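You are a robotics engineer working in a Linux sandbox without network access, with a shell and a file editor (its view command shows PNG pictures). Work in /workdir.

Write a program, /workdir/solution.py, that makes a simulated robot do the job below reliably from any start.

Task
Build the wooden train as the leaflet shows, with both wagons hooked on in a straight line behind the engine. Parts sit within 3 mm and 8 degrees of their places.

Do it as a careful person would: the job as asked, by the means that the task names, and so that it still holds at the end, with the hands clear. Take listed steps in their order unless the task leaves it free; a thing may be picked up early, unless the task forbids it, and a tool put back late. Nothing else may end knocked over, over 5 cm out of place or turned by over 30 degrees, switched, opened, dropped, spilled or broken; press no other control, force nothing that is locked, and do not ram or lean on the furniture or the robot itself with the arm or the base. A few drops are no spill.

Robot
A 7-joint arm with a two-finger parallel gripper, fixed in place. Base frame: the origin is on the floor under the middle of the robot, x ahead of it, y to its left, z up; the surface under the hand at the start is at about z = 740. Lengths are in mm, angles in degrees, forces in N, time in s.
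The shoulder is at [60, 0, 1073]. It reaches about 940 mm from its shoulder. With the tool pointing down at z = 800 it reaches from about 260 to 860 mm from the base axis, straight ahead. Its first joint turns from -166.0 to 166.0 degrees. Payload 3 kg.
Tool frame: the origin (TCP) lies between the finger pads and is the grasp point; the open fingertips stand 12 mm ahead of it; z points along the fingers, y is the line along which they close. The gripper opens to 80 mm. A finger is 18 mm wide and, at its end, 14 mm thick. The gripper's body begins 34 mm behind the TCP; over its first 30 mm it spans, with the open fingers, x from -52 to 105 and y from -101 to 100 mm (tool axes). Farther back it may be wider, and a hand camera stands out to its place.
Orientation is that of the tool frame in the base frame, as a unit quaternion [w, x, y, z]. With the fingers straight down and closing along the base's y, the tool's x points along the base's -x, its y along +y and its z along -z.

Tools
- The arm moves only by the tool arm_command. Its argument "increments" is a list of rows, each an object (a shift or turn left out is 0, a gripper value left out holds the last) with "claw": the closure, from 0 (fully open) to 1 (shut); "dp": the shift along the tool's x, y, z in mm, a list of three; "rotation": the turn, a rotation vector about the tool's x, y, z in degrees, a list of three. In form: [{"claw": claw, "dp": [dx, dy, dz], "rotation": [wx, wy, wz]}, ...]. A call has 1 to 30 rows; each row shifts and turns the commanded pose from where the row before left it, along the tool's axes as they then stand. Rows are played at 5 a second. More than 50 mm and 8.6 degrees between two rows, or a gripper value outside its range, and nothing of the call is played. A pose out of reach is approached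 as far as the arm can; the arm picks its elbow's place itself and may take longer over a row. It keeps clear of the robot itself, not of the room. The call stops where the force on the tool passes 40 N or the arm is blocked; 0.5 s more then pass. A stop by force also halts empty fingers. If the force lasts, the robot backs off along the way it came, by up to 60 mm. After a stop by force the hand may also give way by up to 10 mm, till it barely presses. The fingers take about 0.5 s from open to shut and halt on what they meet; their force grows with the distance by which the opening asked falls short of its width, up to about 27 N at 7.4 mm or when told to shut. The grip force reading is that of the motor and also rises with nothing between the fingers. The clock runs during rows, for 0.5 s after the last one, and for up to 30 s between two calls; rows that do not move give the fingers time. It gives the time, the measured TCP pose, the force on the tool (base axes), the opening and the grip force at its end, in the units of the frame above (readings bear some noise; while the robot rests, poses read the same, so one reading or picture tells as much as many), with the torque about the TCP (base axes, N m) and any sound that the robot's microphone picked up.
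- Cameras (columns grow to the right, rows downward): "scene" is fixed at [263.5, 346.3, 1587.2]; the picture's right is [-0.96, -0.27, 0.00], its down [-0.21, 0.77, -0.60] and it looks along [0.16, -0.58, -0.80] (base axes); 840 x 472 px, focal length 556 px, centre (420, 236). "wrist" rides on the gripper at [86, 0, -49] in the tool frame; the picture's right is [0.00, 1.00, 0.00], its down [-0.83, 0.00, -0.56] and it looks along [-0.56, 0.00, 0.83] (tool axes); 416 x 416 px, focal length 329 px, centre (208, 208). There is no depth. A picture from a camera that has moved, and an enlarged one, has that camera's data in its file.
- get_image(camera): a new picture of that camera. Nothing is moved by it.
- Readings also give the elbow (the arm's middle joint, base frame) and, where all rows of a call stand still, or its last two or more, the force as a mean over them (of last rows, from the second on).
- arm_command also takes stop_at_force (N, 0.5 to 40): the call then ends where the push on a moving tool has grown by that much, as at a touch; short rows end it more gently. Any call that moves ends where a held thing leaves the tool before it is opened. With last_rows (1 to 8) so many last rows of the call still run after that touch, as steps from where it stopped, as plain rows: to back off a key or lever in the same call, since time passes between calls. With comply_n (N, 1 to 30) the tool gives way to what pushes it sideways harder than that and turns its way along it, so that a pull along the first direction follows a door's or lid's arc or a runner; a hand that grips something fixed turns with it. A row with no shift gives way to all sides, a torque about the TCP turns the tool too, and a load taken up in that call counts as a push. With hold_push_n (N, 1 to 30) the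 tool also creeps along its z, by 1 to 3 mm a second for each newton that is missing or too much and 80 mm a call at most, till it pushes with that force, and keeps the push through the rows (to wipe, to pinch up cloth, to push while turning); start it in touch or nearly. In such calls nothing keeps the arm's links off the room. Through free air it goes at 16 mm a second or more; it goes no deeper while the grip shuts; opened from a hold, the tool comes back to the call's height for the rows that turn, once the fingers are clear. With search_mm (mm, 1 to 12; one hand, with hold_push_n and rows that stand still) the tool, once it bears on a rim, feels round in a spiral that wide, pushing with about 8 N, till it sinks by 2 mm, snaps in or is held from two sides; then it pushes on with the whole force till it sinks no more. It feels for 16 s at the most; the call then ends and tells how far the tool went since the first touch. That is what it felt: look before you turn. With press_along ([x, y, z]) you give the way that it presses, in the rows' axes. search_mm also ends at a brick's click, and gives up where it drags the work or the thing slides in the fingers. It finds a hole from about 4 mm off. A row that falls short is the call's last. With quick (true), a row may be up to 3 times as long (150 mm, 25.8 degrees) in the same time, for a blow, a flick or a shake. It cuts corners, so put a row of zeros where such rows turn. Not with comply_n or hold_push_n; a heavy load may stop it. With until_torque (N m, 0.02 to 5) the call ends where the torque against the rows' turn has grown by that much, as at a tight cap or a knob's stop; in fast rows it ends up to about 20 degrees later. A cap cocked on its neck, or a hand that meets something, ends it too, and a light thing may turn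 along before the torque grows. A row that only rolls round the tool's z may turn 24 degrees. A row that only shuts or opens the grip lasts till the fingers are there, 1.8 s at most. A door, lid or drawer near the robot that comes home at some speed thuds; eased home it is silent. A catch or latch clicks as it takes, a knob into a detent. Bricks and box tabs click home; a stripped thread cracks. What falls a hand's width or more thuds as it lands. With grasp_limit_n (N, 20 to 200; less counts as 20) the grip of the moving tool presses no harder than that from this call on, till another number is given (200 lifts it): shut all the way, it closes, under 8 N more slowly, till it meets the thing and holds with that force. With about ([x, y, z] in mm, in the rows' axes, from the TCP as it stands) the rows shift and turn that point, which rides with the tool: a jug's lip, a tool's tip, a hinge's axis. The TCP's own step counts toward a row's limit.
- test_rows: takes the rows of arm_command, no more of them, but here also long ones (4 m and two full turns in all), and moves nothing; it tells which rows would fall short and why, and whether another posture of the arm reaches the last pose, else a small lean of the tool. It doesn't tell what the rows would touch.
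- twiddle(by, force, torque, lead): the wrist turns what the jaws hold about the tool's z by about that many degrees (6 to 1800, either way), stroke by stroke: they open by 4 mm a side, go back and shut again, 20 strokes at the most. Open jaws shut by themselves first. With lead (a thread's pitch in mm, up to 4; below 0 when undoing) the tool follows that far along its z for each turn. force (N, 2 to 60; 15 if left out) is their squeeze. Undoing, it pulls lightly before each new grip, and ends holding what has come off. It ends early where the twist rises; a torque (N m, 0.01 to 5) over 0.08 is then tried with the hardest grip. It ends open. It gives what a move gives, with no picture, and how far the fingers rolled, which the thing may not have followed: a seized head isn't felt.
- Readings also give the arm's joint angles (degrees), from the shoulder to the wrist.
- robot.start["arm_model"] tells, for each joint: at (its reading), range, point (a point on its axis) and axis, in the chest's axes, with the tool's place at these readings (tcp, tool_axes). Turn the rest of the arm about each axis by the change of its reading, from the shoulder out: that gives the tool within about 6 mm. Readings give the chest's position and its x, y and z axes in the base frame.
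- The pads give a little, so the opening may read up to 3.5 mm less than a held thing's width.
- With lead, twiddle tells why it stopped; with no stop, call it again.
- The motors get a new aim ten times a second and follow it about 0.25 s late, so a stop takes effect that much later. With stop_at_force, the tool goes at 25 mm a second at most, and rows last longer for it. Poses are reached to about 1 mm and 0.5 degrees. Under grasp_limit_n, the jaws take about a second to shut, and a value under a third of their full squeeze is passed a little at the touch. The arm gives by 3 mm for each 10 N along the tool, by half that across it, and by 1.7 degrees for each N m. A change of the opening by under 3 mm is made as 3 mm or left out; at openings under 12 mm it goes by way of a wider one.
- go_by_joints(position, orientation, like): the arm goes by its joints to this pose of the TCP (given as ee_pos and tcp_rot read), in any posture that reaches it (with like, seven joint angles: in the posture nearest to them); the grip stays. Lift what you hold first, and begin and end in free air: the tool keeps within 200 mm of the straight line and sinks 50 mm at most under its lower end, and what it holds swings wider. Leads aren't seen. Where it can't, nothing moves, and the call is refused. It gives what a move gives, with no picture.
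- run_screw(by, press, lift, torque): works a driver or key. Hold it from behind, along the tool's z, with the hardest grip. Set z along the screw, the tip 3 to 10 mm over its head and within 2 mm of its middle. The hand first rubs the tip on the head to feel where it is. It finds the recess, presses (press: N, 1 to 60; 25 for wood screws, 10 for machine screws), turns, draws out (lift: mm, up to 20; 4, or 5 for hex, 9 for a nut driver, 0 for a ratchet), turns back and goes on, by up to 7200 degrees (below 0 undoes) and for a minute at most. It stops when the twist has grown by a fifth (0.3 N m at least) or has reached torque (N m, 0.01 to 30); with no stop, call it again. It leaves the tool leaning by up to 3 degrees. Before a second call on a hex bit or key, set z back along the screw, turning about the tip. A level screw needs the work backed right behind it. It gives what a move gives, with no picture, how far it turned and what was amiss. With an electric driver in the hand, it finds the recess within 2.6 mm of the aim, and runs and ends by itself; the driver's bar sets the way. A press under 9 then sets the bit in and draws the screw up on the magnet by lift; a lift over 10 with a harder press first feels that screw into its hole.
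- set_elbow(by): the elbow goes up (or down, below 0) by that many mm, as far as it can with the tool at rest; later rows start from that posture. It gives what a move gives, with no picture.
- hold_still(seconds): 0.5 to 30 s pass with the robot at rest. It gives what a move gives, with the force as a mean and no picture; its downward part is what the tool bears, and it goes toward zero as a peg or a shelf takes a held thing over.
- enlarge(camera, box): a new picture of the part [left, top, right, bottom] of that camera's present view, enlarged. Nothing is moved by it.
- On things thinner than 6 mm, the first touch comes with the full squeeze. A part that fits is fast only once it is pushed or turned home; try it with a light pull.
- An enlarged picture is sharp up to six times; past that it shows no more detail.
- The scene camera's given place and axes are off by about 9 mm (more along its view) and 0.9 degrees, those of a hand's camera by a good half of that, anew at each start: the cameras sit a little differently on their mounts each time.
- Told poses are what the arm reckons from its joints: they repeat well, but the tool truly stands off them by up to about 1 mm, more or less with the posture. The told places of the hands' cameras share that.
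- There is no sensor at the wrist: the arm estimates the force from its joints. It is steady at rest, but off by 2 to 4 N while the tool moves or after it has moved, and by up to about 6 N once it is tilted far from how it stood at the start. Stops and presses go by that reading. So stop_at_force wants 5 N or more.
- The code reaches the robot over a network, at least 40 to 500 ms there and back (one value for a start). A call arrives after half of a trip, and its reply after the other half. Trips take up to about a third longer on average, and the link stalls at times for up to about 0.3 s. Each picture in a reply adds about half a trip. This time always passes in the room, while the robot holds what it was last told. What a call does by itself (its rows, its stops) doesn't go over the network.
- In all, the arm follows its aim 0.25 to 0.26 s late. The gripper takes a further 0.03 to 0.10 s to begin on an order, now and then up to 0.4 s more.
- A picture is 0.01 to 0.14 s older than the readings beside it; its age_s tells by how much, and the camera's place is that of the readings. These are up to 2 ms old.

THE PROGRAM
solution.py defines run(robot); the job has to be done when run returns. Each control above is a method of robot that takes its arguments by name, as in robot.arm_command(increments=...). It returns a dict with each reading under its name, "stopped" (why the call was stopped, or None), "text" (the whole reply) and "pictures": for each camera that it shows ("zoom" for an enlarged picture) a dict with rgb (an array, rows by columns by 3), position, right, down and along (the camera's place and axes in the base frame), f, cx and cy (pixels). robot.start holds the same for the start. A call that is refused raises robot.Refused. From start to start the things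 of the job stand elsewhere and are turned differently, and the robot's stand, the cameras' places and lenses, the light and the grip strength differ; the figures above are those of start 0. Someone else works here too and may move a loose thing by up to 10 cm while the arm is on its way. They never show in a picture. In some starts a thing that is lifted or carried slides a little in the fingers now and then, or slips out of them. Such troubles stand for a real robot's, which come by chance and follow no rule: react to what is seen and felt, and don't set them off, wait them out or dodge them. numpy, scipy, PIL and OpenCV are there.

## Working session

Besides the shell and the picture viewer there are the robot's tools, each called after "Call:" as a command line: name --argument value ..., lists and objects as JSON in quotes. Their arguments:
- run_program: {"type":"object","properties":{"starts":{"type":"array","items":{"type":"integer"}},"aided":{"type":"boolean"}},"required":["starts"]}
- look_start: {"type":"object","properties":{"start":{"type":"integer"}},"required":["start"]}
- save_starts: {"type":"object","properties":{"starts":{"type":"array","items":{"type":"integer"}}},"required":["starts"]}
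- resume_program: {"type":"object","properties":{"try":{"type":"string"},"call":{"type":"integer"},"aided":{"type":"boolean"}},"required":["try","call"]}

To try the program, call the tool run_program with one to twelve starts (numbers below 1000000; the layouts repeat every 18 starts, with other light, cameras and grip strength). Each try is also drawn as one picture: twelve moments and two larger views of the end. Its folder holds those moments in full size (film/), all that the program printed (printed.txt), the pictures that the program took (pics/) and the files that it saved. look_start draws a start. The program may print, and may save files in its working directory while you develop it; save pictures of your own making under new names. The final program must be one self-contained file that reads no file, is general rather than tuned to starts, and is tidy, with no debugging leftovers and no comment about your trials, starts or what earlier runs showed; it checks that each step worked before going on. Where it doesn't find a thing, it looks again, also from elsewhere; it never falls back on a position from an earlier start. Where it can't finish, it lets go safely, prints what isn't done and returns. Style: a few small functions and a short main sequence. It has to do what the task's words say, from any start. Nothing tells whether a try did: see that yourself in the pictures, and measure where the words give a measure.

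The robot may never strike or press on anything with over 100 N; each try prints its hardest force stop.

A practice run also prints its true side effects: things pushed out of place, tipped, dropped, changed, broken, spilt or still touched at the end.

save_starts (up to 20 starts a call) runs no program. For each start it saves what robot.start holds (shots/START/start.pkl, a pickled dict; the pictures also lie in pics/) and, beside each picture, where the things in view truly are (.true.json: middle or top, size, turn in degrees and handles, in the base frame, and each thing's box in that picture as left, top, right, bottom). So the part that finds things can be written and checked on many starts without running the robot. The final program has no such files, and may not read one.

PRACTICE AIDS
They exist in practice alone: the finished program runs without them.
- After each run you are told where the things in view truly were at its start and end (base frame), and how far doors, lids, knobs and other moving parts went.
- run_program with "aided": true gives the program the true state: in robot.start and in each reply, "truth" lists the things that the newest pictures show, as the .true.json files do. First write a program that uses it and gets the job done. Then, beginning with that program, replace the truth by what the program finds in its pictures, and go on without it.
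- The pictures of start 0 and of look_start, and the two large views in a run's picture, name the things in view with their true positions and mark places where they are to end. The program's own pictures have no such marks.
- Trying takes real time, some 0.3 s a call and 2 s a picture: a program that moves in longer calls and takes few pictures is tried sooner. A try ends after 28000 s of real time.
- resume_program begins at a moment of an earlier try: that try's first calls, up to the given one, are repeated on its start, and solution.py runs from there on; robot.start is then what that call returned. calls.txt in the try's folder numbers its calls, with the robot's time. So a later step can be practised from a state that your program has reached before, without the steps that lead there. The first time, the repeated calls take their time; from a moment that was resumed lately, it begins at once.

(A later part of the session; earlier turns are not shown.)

View /workdir/dev/a.png

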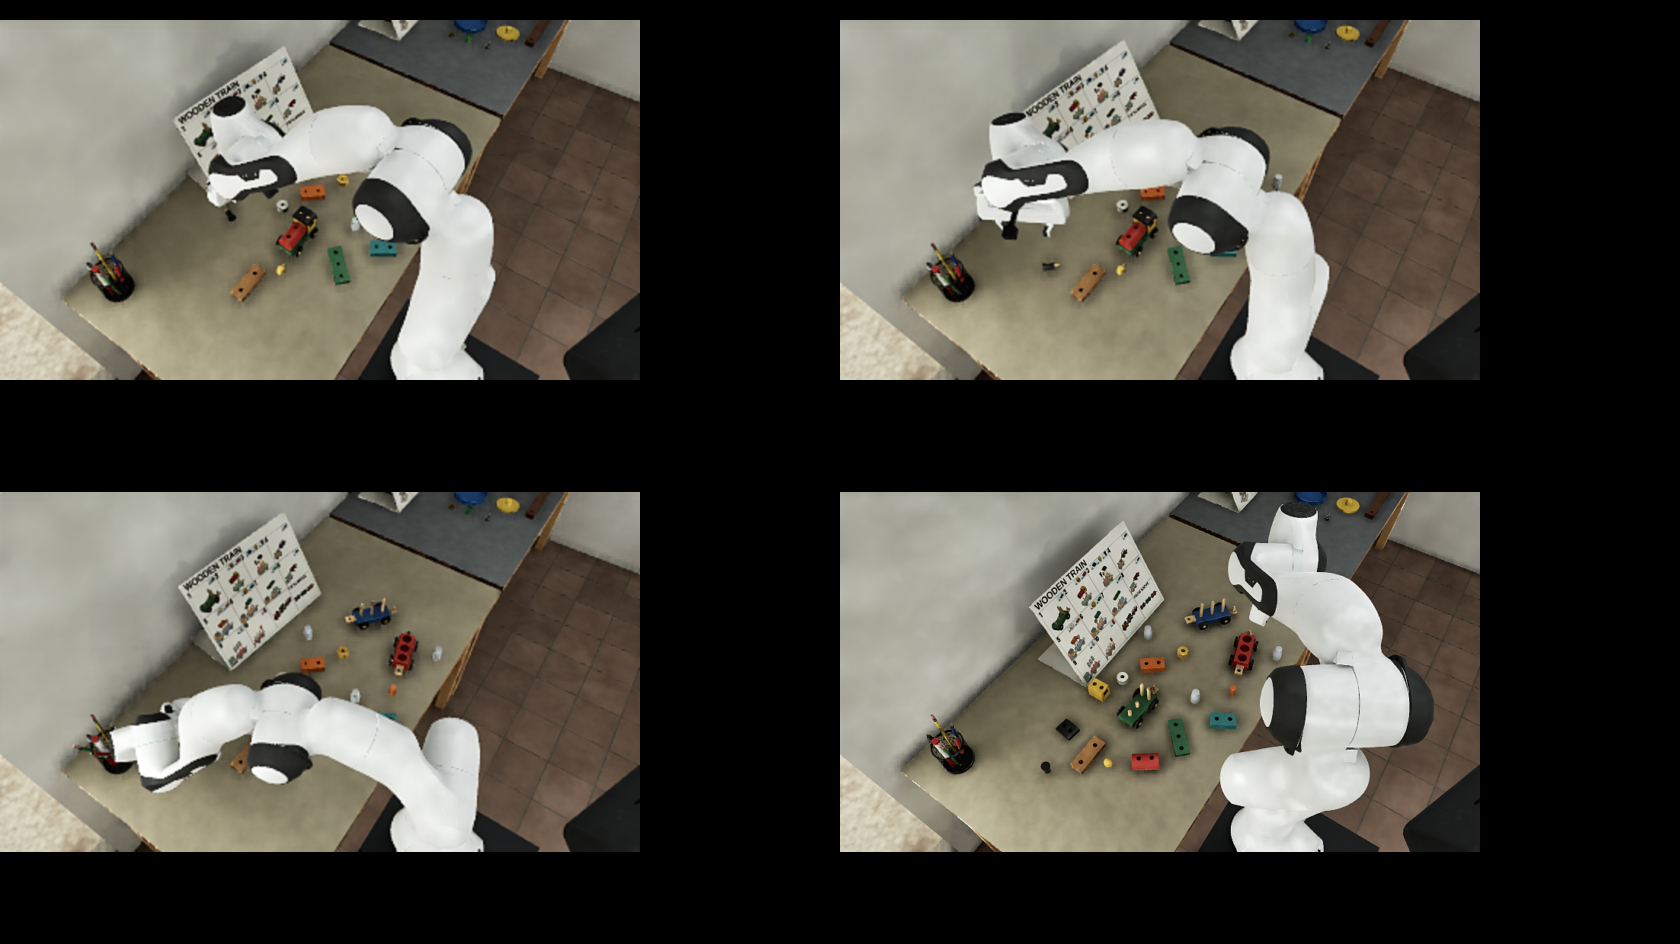

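```bash
cd /workdir; ls; wc -l src/*.py; cat src/50_plan.py
```

```text
__pycache__
dev
pics
runs
shots
solution.py
src
start0
    33 src/00_head.py
   151 src/10_geometry.py
   207 src/20_parts.py
    25 src/25_steps.py
   227 src/30_vision.py
   376 src/35_find.py
   156 src/40_arm.py
   473 src/50_plan.py
   341 src/60_eyes.py
   261 src/70_job.py
  2250 total


# ---------------------------------------------------------------- room and reach

Move = namedtuple('Move', 'cost thing grasp start goal')
NO_MOVE = Move(np.inf, None, None, None, None)


class Thing:
    """A part or vehicle; `load` lists (part, seat) of what it bears, `grasp` how it is held.

    It is `loose` till it is in its place, and `perched` if it stands askew above that place.
    """

    def __init__(self, name, kind, T=None):
        self.name, self.kind, self.shape, self.pose = name, kind, kind.shape, T
        self.load, self.grasp, self.loose = [], None, bool(kind.grips) and name != 'engine'
        self.perched = False

    @property
    def body(self):
        return self.shape, self.pose

    def bear(self, load):
        self.load = load
        self.shape = self.kind.shape.joined([(part.shape, seat) for part, seat in load])


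def cloud(bodies):
    return np.vstack([apply(T, shape.skin) for shape, T in bodies]).astype(np.float32)


def gaps(points, T, boxes, enough=25.0):
    """For boxes given in the frame T, the distance (up to `enough`) to the nearest point."""
    found = np.full(len(boxes), float(enough))
    for i, (low, high) in enumerate(boxes):
        middle, half = apply(T, (low + high) / 2), (high - low) / 2
        extent = np.abs(T[:3, :3]) @ (half + enough)
        near = points[points[:, 2] > middle[2] - extent[2]]
        near = near[np.abs(near[:, 0] - middle[0]) < extent[0]]
        near = near[np.abs(near[:, 1] - middle[1]) < extent[1]]
        found[i] = (np.abs((near - middle) @ T[:3, :3]) - half).max(1).min(initial=enough)
    return found


def lowest(T, boxes):
    """The height of the boxes' lowest corner."""
    return min(apply(T, boxes.mean(1))[:, 2] - np.ptp(boxes, axis=1) @ np.abs(T[2, :3]) / 2)


def around(points, T, reach=330):
    return points[norm(points[:, :2] - T[:2, 3], axis=1) < reach]


def room(points, T, boxes, enough):
    """Like gaps, for the hand's boxes and the arm's wrist."""
    wrist = apply(inv(T), SHOULDER + posture(T)[1]) + np.array([[[-55] * 3, [55] * 3]])
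    return gaps(points, T, np.vstack([boxes, wrist]), enough)


class Grasp:
    """A way to hold a thing: the tool's pose in the thing's frame, and the jaws' widths.

    The jaws open by `play` more than the width. A hand that stands `aside` slides the thing to
    its middle as it shuts. With a width of 0 the fingers stay shut, and drag the thing by its top.
    """

    def __init__(self, tool, width, cost=0.0, play=13, aside=0.0):
        self.tool, self.width, self.cost = tool @ shift(y=aside), width, cost
        self.play, self.aside = play, aside
        self.opening = min(width + play + 2 * abs(aside), 80) if width else 0
        self.boxes = hand_boxes(self.opening)

    def variants(self, slides):
        """This grasp, and its awkward forms for tight places."""
        sides = (-1, 1) if slides and 30 < self.width < 56 else ()
        return [self, Grasp(self.tool, self.width, self.cost + 55, play=7)] + [
            Grasp(self.tool, self.width, self.cost + 90, 10, side * (35 - self.width / 2))
            for side in sides]

    def bother(self, T, points, leeway=0.0):
        """The cost of using the grasp on the thing at T, among these obstacles."""
        tool = T @ self.tool
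        if lowest(tool, self.boxes) < TABLE + 1.5 - leeway:
            return np.inf
        cost = max(strain(tool, leeway), strain(raised(tool, 60), leeway))
        if np.isfinite(cost):
            free = room(points, tool, self.boxes, 12)
            cost += np.sum(100 / free - 100 / 12) if free.min() > 2 - leeway / 2 else np.inf
        return cost


def upright_grasps(kind):
    for (point, azimuths, width, cost), tilt in product(kind.grips, TILTS):
        for azimuth in azimuths if kind.turn else (0,):
            tool = pose(point, (0, 0, azimuth)) @ spin(y=180 + tilt)
            depth = np.clip((30 - abs(tilt)) / 1.5, -10, 0)
            yield Grasp(tool @ shift(z=depth), width, cost + abs(tilt))


def fallen_grasps(kind, rest):
    """Grasps by which a fallen thing can be raised, and rough ones to get it out of a corner."""
    lying, heights = kind.rests[rest], kind.falls[rest - 1][1]
    for azimuth, width in sorted({(a, grip[2]) for grip in kind.grips for a in grip[1]}):
        if abs(spin(z=azimuth)[:3, 1] @ lying[2, :3]) < 0.05:
            for z, tilt in product(heights, range(-180, 180, 3)):
                tool = pose((0, 0, z), (0, 0, azimuth)) @ spin(y=180 + tilt) @ shift(z=-4)
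                lean = between((lying @ tool)[:3, 2], -UP)
                if lean < 60:
                    yield Grasp(tool, width, (lean + abs(tilt) + z - heights[0]) / 2)
    for azimuth, tilt in product(ACROSS + ALONG if kind.turn else AROUND, (0, 20, -20, 42)):
        low, high = bounds(kind.shape, spin(z=-azimuth) @ lying)[0]
        middle = (*(low + high)[:2] / 2, max(14, high[2] - 22))
        if high[1] - low[1] < 70:
            tool = inv(lying) @ spin(z=azimuth) @ pose(middle, (0, 180 + tilt, 0))
            yield Grasp(tool, high[1] - low[1], 100 + abs(tilt))


@lru_cache(maxsize=None)
def grasps(kind, shape, rest):
    """The ways to hold a thing that lies in a rest, with the hand clear of it and of the table."""
    found, lying = [], kind.rests[rest]
    plain = fallen_grasps(kind, rest) if rest else upright_grasps(kind)
    for grasp in chain(*[grasp.variants(rest == 0 and kind.turn < 360) for grasp in plain]):
        lack = max(0, 2 - lowest(lying @ grasp.tool, grasp.boxes))
        grasp.tool = shift(*lack * lying[2, :3]) @ grasp.tool
        if lack < 4 and gaps(shape.skin, grasp.tool, grasp.boxes, 2).min() > 1.5:
            found.append(grasp)
    return found


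@lru_cache(maxsize=None)
def drags(kind, shape, rest):
    """The ways to set the shut fingers on top of a thing that lies in a rest."""
    found, lying = [], kind.rests[rest]
    body = shape.skin[shape.paint == COLOURS.index(kind.colour)]
    top = inv(lying) @ shift(*apply(lying, body.mean(0))[:2], bounds(shape, lying)[0, 1, 2])
    for tilt, roll in product((0, 12, -12, 24, -24), range(0, 360, 30)):
        tool = top @ spin(z=roll) @ spin(y=180 + tilt) @ shift(-tilt / 5, 0, -12)
        found.append(Grasp(tool, 0, abs(tilt) / 2))
    return found


def alike(kind, T):
    """The turns of a pose about the vertical that make no difference to a thing."""
    angles = range(0, 360, 360 if kind.rest(T) else kind.turn or 15)
    return [pose(T[:3, 3], (0, 0, angle)) @ shift(*-T[:3, 3]) @ T
            for angle in (kind.entry if kind.entry and T[2, 3] > TABLE + 50 else angles)]


def best_move(thing, goal, points):
    """The cheapest way to move a thing to a goal among obstacles; with no goal, to pick it up."""
    kind = thing.kind
    if thing.grasp:
        goals = alike(kind, thing.pose if goal is None else goal)
        costs = [0 if goal is None else thing.grasp.bother(T, points, LEEWAY - 1) for T in goals]
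        return Move(min(costs), thing, thing.grasp, thing.pose, goals[np.argmin(costs)])
    rest, here, best = kind.rest(thing.pose), around(points, thing.pose), NO_MOVE
    start = thing.pose if thing.perched else kind.grounded(thing.pose)
    starts = [start] if kind.turn or rest else [start @ spin(z=turn) for turn in AROUND]
    goals, there = (starts, None) if goal is None else (alike(kind, goal), around(points, goal))
    for grasp in sorted(grasps(kind, thing.shape, rest), key=lambda grasp: grasp.cost):
        if grasp.cost >= best.cost or lowest(goals[0] @ grasp.tool, grasp.boxes) < TABLE:
            continue
        costs = np.array([[grasp.cost + grasp.bother(T, here)] for T in starts])
        if goal is not None and costs.min() < best.cost:
            first, last = ([hand_terms(T @ grasp.tool)[3] for T in Ts] for Ts in (starts, goals))
            costs = costs + [grasp.bother(T, there) for T in goals]
            costs += np.abs(np.subtract.outer(first, last)) / 60
        i, j = np.unravel_index(costs.argmin(), costs.shape)
        if costs[i, j] < best.cost:
            best = Move(costs[i, j], thing, grasp, starts[i], goals[j])
    return best


def seatable(thing, goal, points):
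    """Is there any grasp by which a thing can be put at a goal?"""
    ways = product(grasps(thing.kind, thing.shape, 0), alike(thing.kind, goal))
    return any(np.isfinite(grasp.bother(T, points)) for grasp, T in ways)


def stances(thing):
    """Ways to let go of a thing over the origin, with their costs; upright is best.

    Where the hand can't turn a fallen thing all the way, it may be let go a little short. As a
    last resort, a held thing is put down as it hangs from the upright hand.
    """
    kind, up = thing.kind, thing.pose[2, :3]
    if thing.grasp:
        hanging = spin(y=180) @ inv(thing.grasp.tool)
        yield 500, landed(thing.shape, shift(*-hanging[:3, 3]) @ hanging)
    for rest in kind.rests[:1 if up[2] > 0.9 else None]:
        if rest[2, 2] < -0.2 and rest is not kind.rests[kind.rest(thing.pose)]:
            continue
        axis, cost = np.cross(rest[2, :3], up), 200 * (1 - rest[2, 2]) ** 2
        for share in (0, 0.5, 1) if norm(axis) > 0.4 else (0,):
            leaning = rest @ spin(*-share * (kind.lean if rest[2, 2] > 0.9 else 14) * unit(axis))
            yield cost + 20 * share, landed(thing.shape, leaning)


def turns(kind, stance):
    """The headings worth trying for a thing that is put down in a stance."""
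    return range(0, 360 if kind.rest(stance) else max(kind.turn, 1), 45)


def aloft(T, z):
    """A pose raised to the height z, or as near to it as the arm gets."""
    lack = z - T[2, 3]
    while lack > 0 and np.isinf(strain(raised(T, lack))):
        lack -= 5
    return raised(T, max(lack, 0))


def through(leg, *corners):
    """The poses along legs (lines or arcs) from each corner to the next."""
    return [T for a, b in zip(corners, corners[1:]) if not np.allclose(a, b) for T in leg(a, b)]


def route(start, end, points, boxes):
    """Poses from one place to another: up, round the base at the least clear height, and down."""
    ends = hand_terms(start), hand_terms(end)
    ways = sorted(product((2000, 560, 430), range(0, 331, 30)), key=lambda w: w[1] + 6e4 / w[0])
    for least, (radius, rise) in product((15, 6), ways):
        z = max(start[2, 3], end[2, 3]) + rise
        first, last = aloft(start, z), aloft(end, z)
        inner = [hand_pose(t[0], radius, z, *t[3:]) for t in ends if t[1] > radius]
        level = through(arc, first, *inner, last)
        if z < 1150 and all(np.isfinite(strain(T, LEEWAY))
                            and room(points, T, boxes, least).min() >= least for T in level):
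            return through(line, start, first) + level + through(line, last, end) or [end]
    raise NoWay('no clear way for the hand')


class Layout:
    """Where everything is, and what to move next."""

    def __init__(self):
        self.kinds, self.things, self.area, self.placed = catalogue(), [], None, {}
        self.unchecked = []
        self.missing = [Thing(name, kind) for name, kind in self.kinds.items()
                        for _ in range(max(1, [step[0] for step in STEPS].count(name)))]
        self.fixtures = [(Shape([('white', lathe([(105, 0), (105, 450)]))]), shift(60, 0, TABLE))]

    @property
    def todo(self):
        return [step for step in range(len(STEPS)) if step not in self.placed]

    @property
    def lacking(self):
        """Those of the missing things that the train needs."""
        return [thing for thing in self.missing if thing.kind.grips]

    def attach(self, step, thing, carrier):
        """Note that a step is done, which is yet to be checked."""
        self.placed[step], thing.loose = thing, False
        if thing.kind.turn < 360:
            carrier.bear(carrier.load + [(thing, shift(*STEPS[step][2]))])
            self.things.remove(thing)
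        self.doubt(carrier)

    def doubt(self, *vehicles):
        self.unchecked += [vehicle for vehicle in vehicles if vehicle not in self.unchecked]

    def detach(self, thing, carrier):
        """Note that a part is not in its seat after all."""
        self.placed = {step: part for step, part in self.placed.items() if part is not thing}
        carrier.bear([entry for entry in carrier.load if entry[0] is not thing])
        thing.loose = True
        self.missing.append(thing)

    def unhook(self, step):
        """Note that a wagon has to be hooked on again, and that its load has to come off first."""
        wagon = self.placed.pop(step)
        wagon.loose = True
        for part, seat in wagon.load:
            self.detach(part, wagon)
            self.found(part, wagon.pose @ seat, perched=True)

    def named(self, name):
        return [thing for thing in self.things + self.missing if thing.name == name]

    def lose(self, thing):
        """Note that a thing is not where it was thought to be.

        A part that was perched over its seat is taken to have slid in, till a look tells better.
        """
        step = next((step for step in self.todo if STEPS[step][0] == thing.name), None)
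        perched, thing.perched = thing.perched and thing.kind.turn < 360, False
        if perched:
            carrier, = self.named(STEPS[step][1])
            if norm(apply(carrier.pose, STEPS[step][2])[:2] - thing.pose[:2, 3]) < 60:
                return self.attach(step, thing, carrier)
        self.things.remove(thing)
        self.missing.append(thing)
        if thing.load:
            self.doubt(thing)

    def found(self, thing, T, perched=False):
        thing.pose, thing.perched = T, perched
        self.missing.remove(thing)
        self.things.append(thing)

    def bodies(self, *but):
        return self.fixtures + [t.body for t in self.things if t not in but and not t.grasp]

    def seat(self, step):
        """Where the part of a step belongs, as the train stands now."""
        _, carrier, place, _ = STEPS[step]
        if self.named(carrier)[0].loose:
            return self.seat([s[0] for s in STEPS].index(carrier)) @ shift(*place)
        return self.named(carrier)[0].pose @ shift(*place)

    def coming(self, until):
        """The bodies that the train gains before a step."""
        return [(self.kinds[STEPS[step][0]].shape, self.seat(step))
                for step in self.todo if step < until]

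    def kinks(self):
        """The steps whose wagons are out of line with the vehicles that they are hooked on to."""
        return [step for step, thing in self.placed.items()
                if thing.kind.turn == 360 and not coupled(thing.pose, self.seat(step))]

    def next_move(self):
        """The move that does the next step, or one that makes room for it; and which it is."""
        step = self.todo[0]
        goal = self.seat(step)
        part = min(self.named(STEPS[step][0]), key=lambda t: norm(t.pose[:2, 3] - goal[:2, 3]))
        move = best_move(part, goal, cloud(self.bodies(part)))
        for parking in self.preparations(part, step, move.cost):
            if parking.thing:
                return parking, False
        return move._replace(thing=part), True

    def preparations(self, part, step, cost):
        """Moves that are due before a step, or that would make it cost less."""
        goal, loose = self.seat(step), [thing for thing in self.things if thing.loose]
        now, new = self.bodies(*loose), self.coming(step + 1)
        if not self.placed:
            yield self.shunting(*self.named('engine'), now)
        for thing in loose:
            if thing is not part and norm(thing.pose[:2, 3] - goal[:2, 3]) < 250:
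                before, after = (best_move(thing, None, cloud(b)).cost for b in (now, now + new))
                covered = gaps(cloud([thing.body]), goal, bounds(part.shape))[0] < 12
                if covered or after > max(40, before + 20):
                    yield self.parking(thing)
                    yield self.dragging(thing)
        fallen = part.kind.rest(part.pose) > 0
        if fallen and (cost > 100 or any(part.kind.rocks)):
            yield self.parking(part)
        if cost > 50:
            yield self.clearing(part, goal, cost - 30)
        if cost > 80 and seatable(part, goal, cloud(now)):
            parking = NO_MOVE if fallen else self.parking(part)
            yield parking if parking.cost < cost - 20 else NO_MOVE
            yield self.dragging(part) if np.isinf(cost) else NO_MOVE

    def shunting(self, engine, fixed):
        """A small turn of the engine, if the train that is to come needs a wider berth."""
        train = apply(inv(engine.pose), cloud(self.coming(len(STEPS))))
        walls, rest = (cKDTree(cloud(bodies)) for bodies in (self.fixtures, fixed))

        def cost(turn):
            points = apply(engine.pose @ spin(z=turn), train[train[:, 0] > 100])
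            berth = min(walls.query(points)[0].min(), rest.query(points)[0].min() + 30)
            return abs(turn) + 2 * max(0, 35 - berth)

        turn = min(range(-12, 13, 4), key=cost)
        goal = engine.pose @ spin(z=turn)
        return best_move(engine, goal, cloud(self.bodies(engine))) if turn else NO_MOVE

    def clearing(self, thing, goal, limit, depth=0):
        """The parking of a loose thing without which a move would cost less than the limit."""
        others = [t for t in self.things if t.loose and t is not thing]
        move = best_move(thing, goal, cloud(self.bodies(thing, *others)))
        if move.cost >= limit or not others:
            return NO_MOVE
        ends = move.start, move.goal
        other = max(others, key=lambda t: sum(move.grasp.bother(T, cloud([t.body])) for T in ends))
        hand = hand_shape(round(move.grasp.opening), None)
        return self.parking(other, [(hand, T @ move.grasp.tool) for T in ends], depth)

    def outside(self, places):
        """How far places lie outside the area that is known to be table."""
        return (places @ self.area.equations[:, :2].T + self.area.equations[:, 2]).max(1)

    def grid(self, margin):
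        """Places all over the known table, that far within its bounds."""
        ranges = [np.arange(low, high, 15) for low, high in
                  zip(self.area.min_bound + min(margin, 0), self.area.max_bound - min(margin, 0))]
        places = np.array(list(product(*ranges)))
        return places[self.outside(places) < -margin]

    def spots(self, thing, reserved):
        """Free places on the table within easy reach, away from the train that is to come and
        from other reserved bodies; the best first."""
        size = norm(thing.shape.skin[:, :2], axis=1).max()
        grid = self.grid(size)
        reserved = list(reserved) + [t.body for t in self.missing if t.pose is not None]
        clouds = cloud(self.bodies(thing)), cloud(self.coming(len(STEPS)) + reserved)
        others, train = (cKDTree(points[points[:, 2] < TABLE + 100][::3, :2]).query(grid)[0] - size
                         for points in clouds)
        radius, way = norm(grid - SHOULDER[:2], axis=1), norm(grid - thing.pose[:2, 3], axis=1)
        berth = 140 if thing.kind.rest(thing.pose) else 60
        cost = (np.maximum(0, berth - others) + np.maximum(0, 90 - train) / 2 + way / 20
                + np.maximum(0, np.abs(radius - 500) - 140) / 2)
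        cost[(others < 15) | (train < 25)] = np.inf
        while np.isfinite(cost.min()):
            best = grid[cost.argmin()]
            cost[norm(grid - best, axis=1) < berth / 2] = np.inf
            yield best

    def dragging(self, thing):
        """A drag along the table that gets a thing away from what it lies against."""
        kind, best = thing.kind, NO_MOVE
        if thing.perched:
            return best
        start, rest = kind.grounded(thing.pose), kind.rest(thing.pose)
        points = around(cloud(self.bodies(thing)), start, 450)
        tree, edge = cKDTree(points), max(self.outside(start[None, :2, 3])[0], -20) + 5

        def berth(T):
            return min(40, tree.query(apply(T, thing.shape.skin), distance_upper_bound=40)[0].min())

        for turn in range(0, 360, 180 if rest and not kind.turn else 45):
            way = (start @ inv(kind.rests[rest]) @ spin(z=turn))[:3, 0]
            path = [shift(*length * way) @ start for length in range(0, 121, 15)]
            berths = [berth(T) for T in path]
            for grasp in drags(kind, thing.shape, rest):
                bother = 0
                for i, T in enumerate(path):
                    if (bother > best.cost or berths[i] < min(berths[0], 4) - 2
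                            or self.outside(T[None, :2, 3])[0] > edge):
                        break
                    bother = max(bother, grasp.cost + grasp.bother(T, points))
                    cost = bother + 5 * i + 4 * (40 - berths[i])
                    if i > 1 and cost < best.cost:
                        best = Move(cost, thing, grasp, start, T)
        return best

    def sequel(self, thing, goal, points):
        """The cost of what comes after putting a thing down: seating it, or else raising it."""
        parked = Thing(thing.name, thing.kind, thing.kind.grounded(goal))
        if thing.kind.rest(goal) == 0:
            step = max(i for i, s in enumerate(STEPS) if s[0] == thing.name)
            later = cloud(self.bodies(*[t for t in self.things if t.loose]) + self.coming(step))
            return min(300, best_move(parked, self.seat(step), later).cost)
        place = pose((*goal[:2, 3], TABLE), (0, 0, polar(goal[:3, 3])[0]))
        costs = (best_move(parked, place @ spin(z=turn) @ stance, points).cost
                 for _, stance in stances(parked) if 0.3 < stance[2, 2] - parked.pose[2, 2] < 1.3
                 for turn in turns(thing.kind, stance))
        return 300 + next(filter(np.isfinite, costs), 700)

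    def parking(self, thing, reserved=(), depth=0):
        """A move to a free place from which the thing can later go to its seat."""
        points, best = cloud(self.bodies(thing)), NO_MOVE
        lifting = best_move(thing, None, points).cost
        if lifting > 90 and depth < 3:
            best = self.clearing(thing, None, lifting - 40, depth + 1)
        if best.thing or np.isinf(lifting):
            return best
        spots = list(islice(self.spots(thing, reserved), 8))
        choices = [(toll + 12 * rank, pose((*spot, TABLE), (0, 0, polar(spot)[0] + turn)) @ stance)
                   for (toll, stance), (rank, spot) in product(stances(thing), enumerate(spots))
                   for turn in turns(thing.kind, stance)]
        choices.sort(key=lambda choice: choice[0])
        moves = ((toll, best_move(thing, goal, points))
                 for toll, goal in choices if toll + 70 < best.cost)
        for toll, move in islice(((toll, move) for toll, move in moves if move.cost < np.inf), 25):
            cost = toll + move.cost
            cost += self.sequel(thing, move.goal, points) if cost < best.cost else 0
            if cost < best.cost and (cost < 1000 + toll or thing.grasp):
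                best = move._replace(cost=cost)
        return best
```

```bash
cd /workdir; cat src/70_job.py
```

```text
# ---------------------------------------------------------------- the job

def approach(hand, mark, place, wary):
    """Bring the tool to place(), which follows the mark as it is measured in each new picture."""
    views = []
    for _ in range(4):
        views.append(hand.look())
        if mark and hand.sight(mark, hand.arm.tool) > 0.25:
            before = mark.pose
            hand.locate(mark, views[:1] + views[1:][-1:])
            if max(differ(before, mark.pose)) > 8:
                raise Trouble(f'the {mark.name} has moved')
        elif mark:
            hand.glimpse(mark, views[-1])
        if wary and len(views) == 1:
            hand.watch(views[0])
        hand.arm.catch_up(views[-1].tool)
        distance, angle = differ(hand.arm.aim, place())
        if distance < 2 and angle < 1.5:
            break
        hand.close_in(place())
    return place()


def descend(arm, above, depth):
    """Go straight down from a pose close by, till a touch; returns the way that was left."""
    arm.follow([above] + line(above, raised(above, -depth), 4), stop_at_force=7)
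    return arm.aim[2, 3] - above[2, 3] + depth


def reach(hand, move, wary, beyond=0):
    """Bring the fingers down to a thing, and on by `beyond` or till they touch it."""
    thing, grasp = move.thing, move.grasp
    thing.pose = move.start
    over = bounds(*thing.body)[0, 1, 2] - (thing.pose @ grasp.tool)[2, 3] + 24

    def place():
        return raised(thing.pose @ grasp.tool, over)

    grasp.cost += 10
    hand.arm.jaws(grasp.opening)
    hand.travel(raised(place(), 55))
    if descend(hand.arm, approach(hand, thing, place, wary), over + beyond) > beyond + 2.5:
        raise Trouble(f'the fingers met something on their way down to the {thing.name}')


def pick(hand, move, wary):
    thing = move.thing
    reach(hand, move, wary)
    out = unit(UP + (thing.kind.rest(thing.pose) == 0) * thing.pose[:3, 2])
    hand.take(thing, move.grasp)
    hand.check(hand.arm.move(shift(*45 * out) @ hand.arm.aim, 20, rest=1))
    hand.look()
    move.grasp.cost -= 10 * (not hand.unsure)


def drag(hand, move, wary):
    """Press lightly on a thing, and slide it to where the fingers get round it."""
    reach(hand, move, wary, 5)
    hand.layout.lose(move.thing)
    hand.check(hand.arm.rub(move.goal[:3, 3] - move.start[:3, 3], 5))


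def nestle(hand, engine, goal, points):
    """Ease a part into the round boiler, and press it on lightly in the lean that it rests in.

    Let go upright, it would topple against the wall of its hole, and could spring out.
    """
    seat = pose(goal[:3, 3], (0, 0, heading(engine.pose)))

    def way(lean, heights):
        return [raised(leaned(seat, lean * ramp(z, 10, 0)) @ inv(seat) @ goal, z) for z in heights]

    lean = min(8, -8, key=lambda lean: hand.held.grasp.bother(*way(lean, [0]), points, LEEWAY))
    for force, heights in ((7, (20, 20, *np.arange(17, 4, -1.5))), (15, np.arange(3.7, -2.5, -1))):
        if hand.arm.follow([T @ inv(hand.hold) for T in way(lean, heights)], stop_at_force=force):
            break


def lower(hand, mark, goal, entry, press, wary):
    """Put the held thing down at goal(), from `entry` above it; returns how high it stayed."""
    above = approach(hand, mark, lambda: raised(goal(), entry + 6) @ inv(hand.hold), wary)
    points = cloud(hand.layout.bodies())
    if mark and (hand.unsure or np.isinf(hand.held.grasp.bother(goal(), points, LEEWAY))):
        raise Trouble(f'the {hand.held.name} has slid too far in the fingers')
    if mark and any(hand.held.kind.rocks):
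        nestle(hand, mark, goal(), points)
    else:
        descend(hand.arm, above, entry + 6 + press)
    hand.look()
    foot = EYE if hand.held.kind.turn == 360 else (0, 0, 0)
    return apply(hand.held.pose, foot)[2] - apply(goal(), foot)[2]


def release(hand, rise):
    hand.let_go()
    hand.check(hand.arm.move(raised(hand.arm.aim, rise), 25, rest=1))


def park(hand, goal, wary):
    thing = hand.held
    hand.travel(raised(goal, 60) @ inv(hand.hold))
    if lower(hand, None, lambda: goal, 14, 3, wary) > 6.5 and not hand.unsure:
        raise Trouble(f'the {thing.name} met something on its way down to the table')
    release(hand, 80)
    hand.locate(thing, [hand.look()])


def insert(hand, carrier, goal, wary):
    """Bring the held thing into its seat on a vehicle, and let go."""
    thing, (_, _, place, entry) = hand.held, STEPS[hand.layout.todo[0]]
    seat = inv(carrier.pose) @ goal
    press = 0.5 if thing.kind.turn < 360 and abs(place[0]) > 50 else 4
    for attempt in range(3):
        hand.travel(hand.vantage(carrier, raised(carrier.pose @ seat, entry + 6) @ inv(hand.hold)))
        hand.layout.doubt(carrier)
        gap = lower(hand, carrier, lambda: carrier.pose @ seat, entry, press, wary and not attempt)
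        if gap < 2.5:
            return release(hand, entry + 55)
        hand.check(hand.arm.move(raised(hand.arm.aim, entry + 25 - gap), 3, rest=1))
    raise Trouble(f'the {thing.name} does not go into its seat')


def mount(hand, goal, wary):
    layout, thing, step = hand.layout, hand.held, hand.layout.todo[0]
    carrier, = layout.named(STEPS[step][1])
    insert(hand, carrier, goal, wary)
    view = hand.look()
    if thing.kind.turn == 360:
        hand.locate(thing, [view])
        if not hooked(thing, layout.seat(step), [view], layout.bodies(thing)):
            raise Trouble(f'the {thing.name} is not hooked on')
        return layout.attach(step, thing, carrier)
    layout.attach(step, thing, carrier)
    hand.locate(carrier, [view])
    if not any(thing.kind.rocks) and hand.in_order(carrier, view):
        layout.unchecked.remove(carrier)


def advance(hand, wary):
    """Put the next part on the train, or move one that is in the way."""
    layout = hand.layout
    if hand.held:
        move, final = layout.parking(hand.held), False
        if not move.thing:
            raise Trouble(f'no place to put the {hand.held.name} down')
    else:
        move, final = layout.next_move()
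        if not move.grasp:
            hand.locate(move.thing, hand.close_up(move.thing, move.thing.pose[:3, 3]))
            raise Trouble(f'no way to move the {move.thing.name}')
        if not move.grasp.width:
            return drag(hand, move, wary)
        pick(hand, move, wary)
    (mount if final else park)(hand, move.goal, wary)
    if not layout.todo:
        layout.doubt(*[thing for thing in layout.things if thing.load])


def straddle(hand, part, seat):
    """Bring the open fingers to both sides of a seated part's top, with the camera on it."""
    hand.arm.jaws(50)
    poses = [seat @ pose((0, 0, ROCKERS[part.name][0]), (0, 0, azimuth)) @ spin(y=180 + tilt)
             for azimuth, tilt in ((180, 12), (180, 24), (0, 24), (180, 0), (0, 12), (0, 0))]
    T = next((T for T in poses if hand.fits(T, 4) and hand.fits(raised(T, 45), 4)), None)
    if T is None:
        raise NoWay(f'no way to the {part.name}')
    hand.travel(raised(T, 45))
    hand.check(hand.arm.move(T, 10, rest=1))


def nudge(hand, part, seat, blockers):
    """If a part leans too far, push it upright a hair at a time. True if it was touched."""
    arm, start = hand.arm, hand.arm.aim
    lean, T = hand.lean(part, seat, blockers)
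    print(f'The {part.name} leans by {abs(lean):.1f} degrees.')
    if abs(lean) < 6.5:
        return False
    side = np.sign(lean) * seat[:3, 1]
    leaning, upright = (arm.width / 2 - ((apply(P, part.shape.skin) - start[:3, 3]) @ side).max()
                        for P in (T, seat))
    for way in np.arange(leaning - 1.5, upright + 2, 0.3):
        hand.check(arm.move(shift(*-way * side) @ start, 3, rest=1))
        if np.sign(lean) * hand.lean(part, seat, blockers)[0] < ROCKERS[part.name][1]:
            break
    hand.check(arm.move(start, 2, rest=8))
    return True


def straighten(hand):
    """Right the first of the dome and the chimney that leans too far; False if neither does."""
    engine, = hand.layout.named('engine')
    seats = {part.name: (part, seat, others) for part, seat, others in hand.seats(engine)}
    for part, seat, others in map(seats.get, ROCKERS):
        straddle(hand, part, seat)
        touched = nudge(hand, part, seat, others)
        hand.check(hand.arm.move(raised(hand.arm.aim, 45), 10, rest=1))
        if touched:
            hand.layout.doubt(engine)
            return True
    return False


def recover(hand):
    """Get clear after a trouble, and see where things are now."""
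    tool, held = hand.arm.tool, hand.held
    hand.rise(110)
    if hand.dropped:
        held.pose, held.perched = tool @ hand.hold, True
        hand.let_go()
        hand.layout.lose(held)
    if not hand.held:
        hand.arm.jaws(80)
    hand.review(np.r_[tool[:2, 3], TABLE])


def finish(hand):
    """Raise the hand from the finished train, and say how that stands."""
    hand.rise(150)
    kinks = ', '.join(STEPS[step][0] for step in hand.layout.kinks())
    print(f'Not done: not in line: {kinks}.' if kinks else 'The train is built.')


def give_up(hand):
    """Put down what is held, and say what is not done."""
    for _ in range(3):
        with suppress(Trouble):
            hand.rise(110)
            if hand.held:
                recover(hand) if hand.dropped else advance(hand, False)
    left = ', '.join(STEPS[step][0] for step in hand.layout.todo)
    print(f'Not done: {left or "the last check"}.')


def run(robot):
    hand, troubles, troubled, wary = Hand(robot), [], False, True
    for _ in range(150):
        layout = hand.layout
        try:
            if layout.area is None:
                hand.survey(45 + 15 * min(len(troubles), 2))
            elif troubled or layout.lacking and not hand.held:
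                recover(hand)
            elif layout.unchecked and not hand.held:
                hand.inspect(layout.unchecked[0])
            elif layout.todo:
                step = layout.todo[0]
                advance(hand, wary)
                wary = wary or step in layout.placed
            elif not straighten(hand):
                return finish(hand)
            troubled = False
        except Trouble as trouble:
            print(f'Trouble: {trouble}.')
            troubles.append((str(trouble), len(layout.placed)))
            troubled, wary = True, False
            if len(troubles) > 30 or troubles.count(troubles[-1]) > 5:
                break
    give_up(hand)
```

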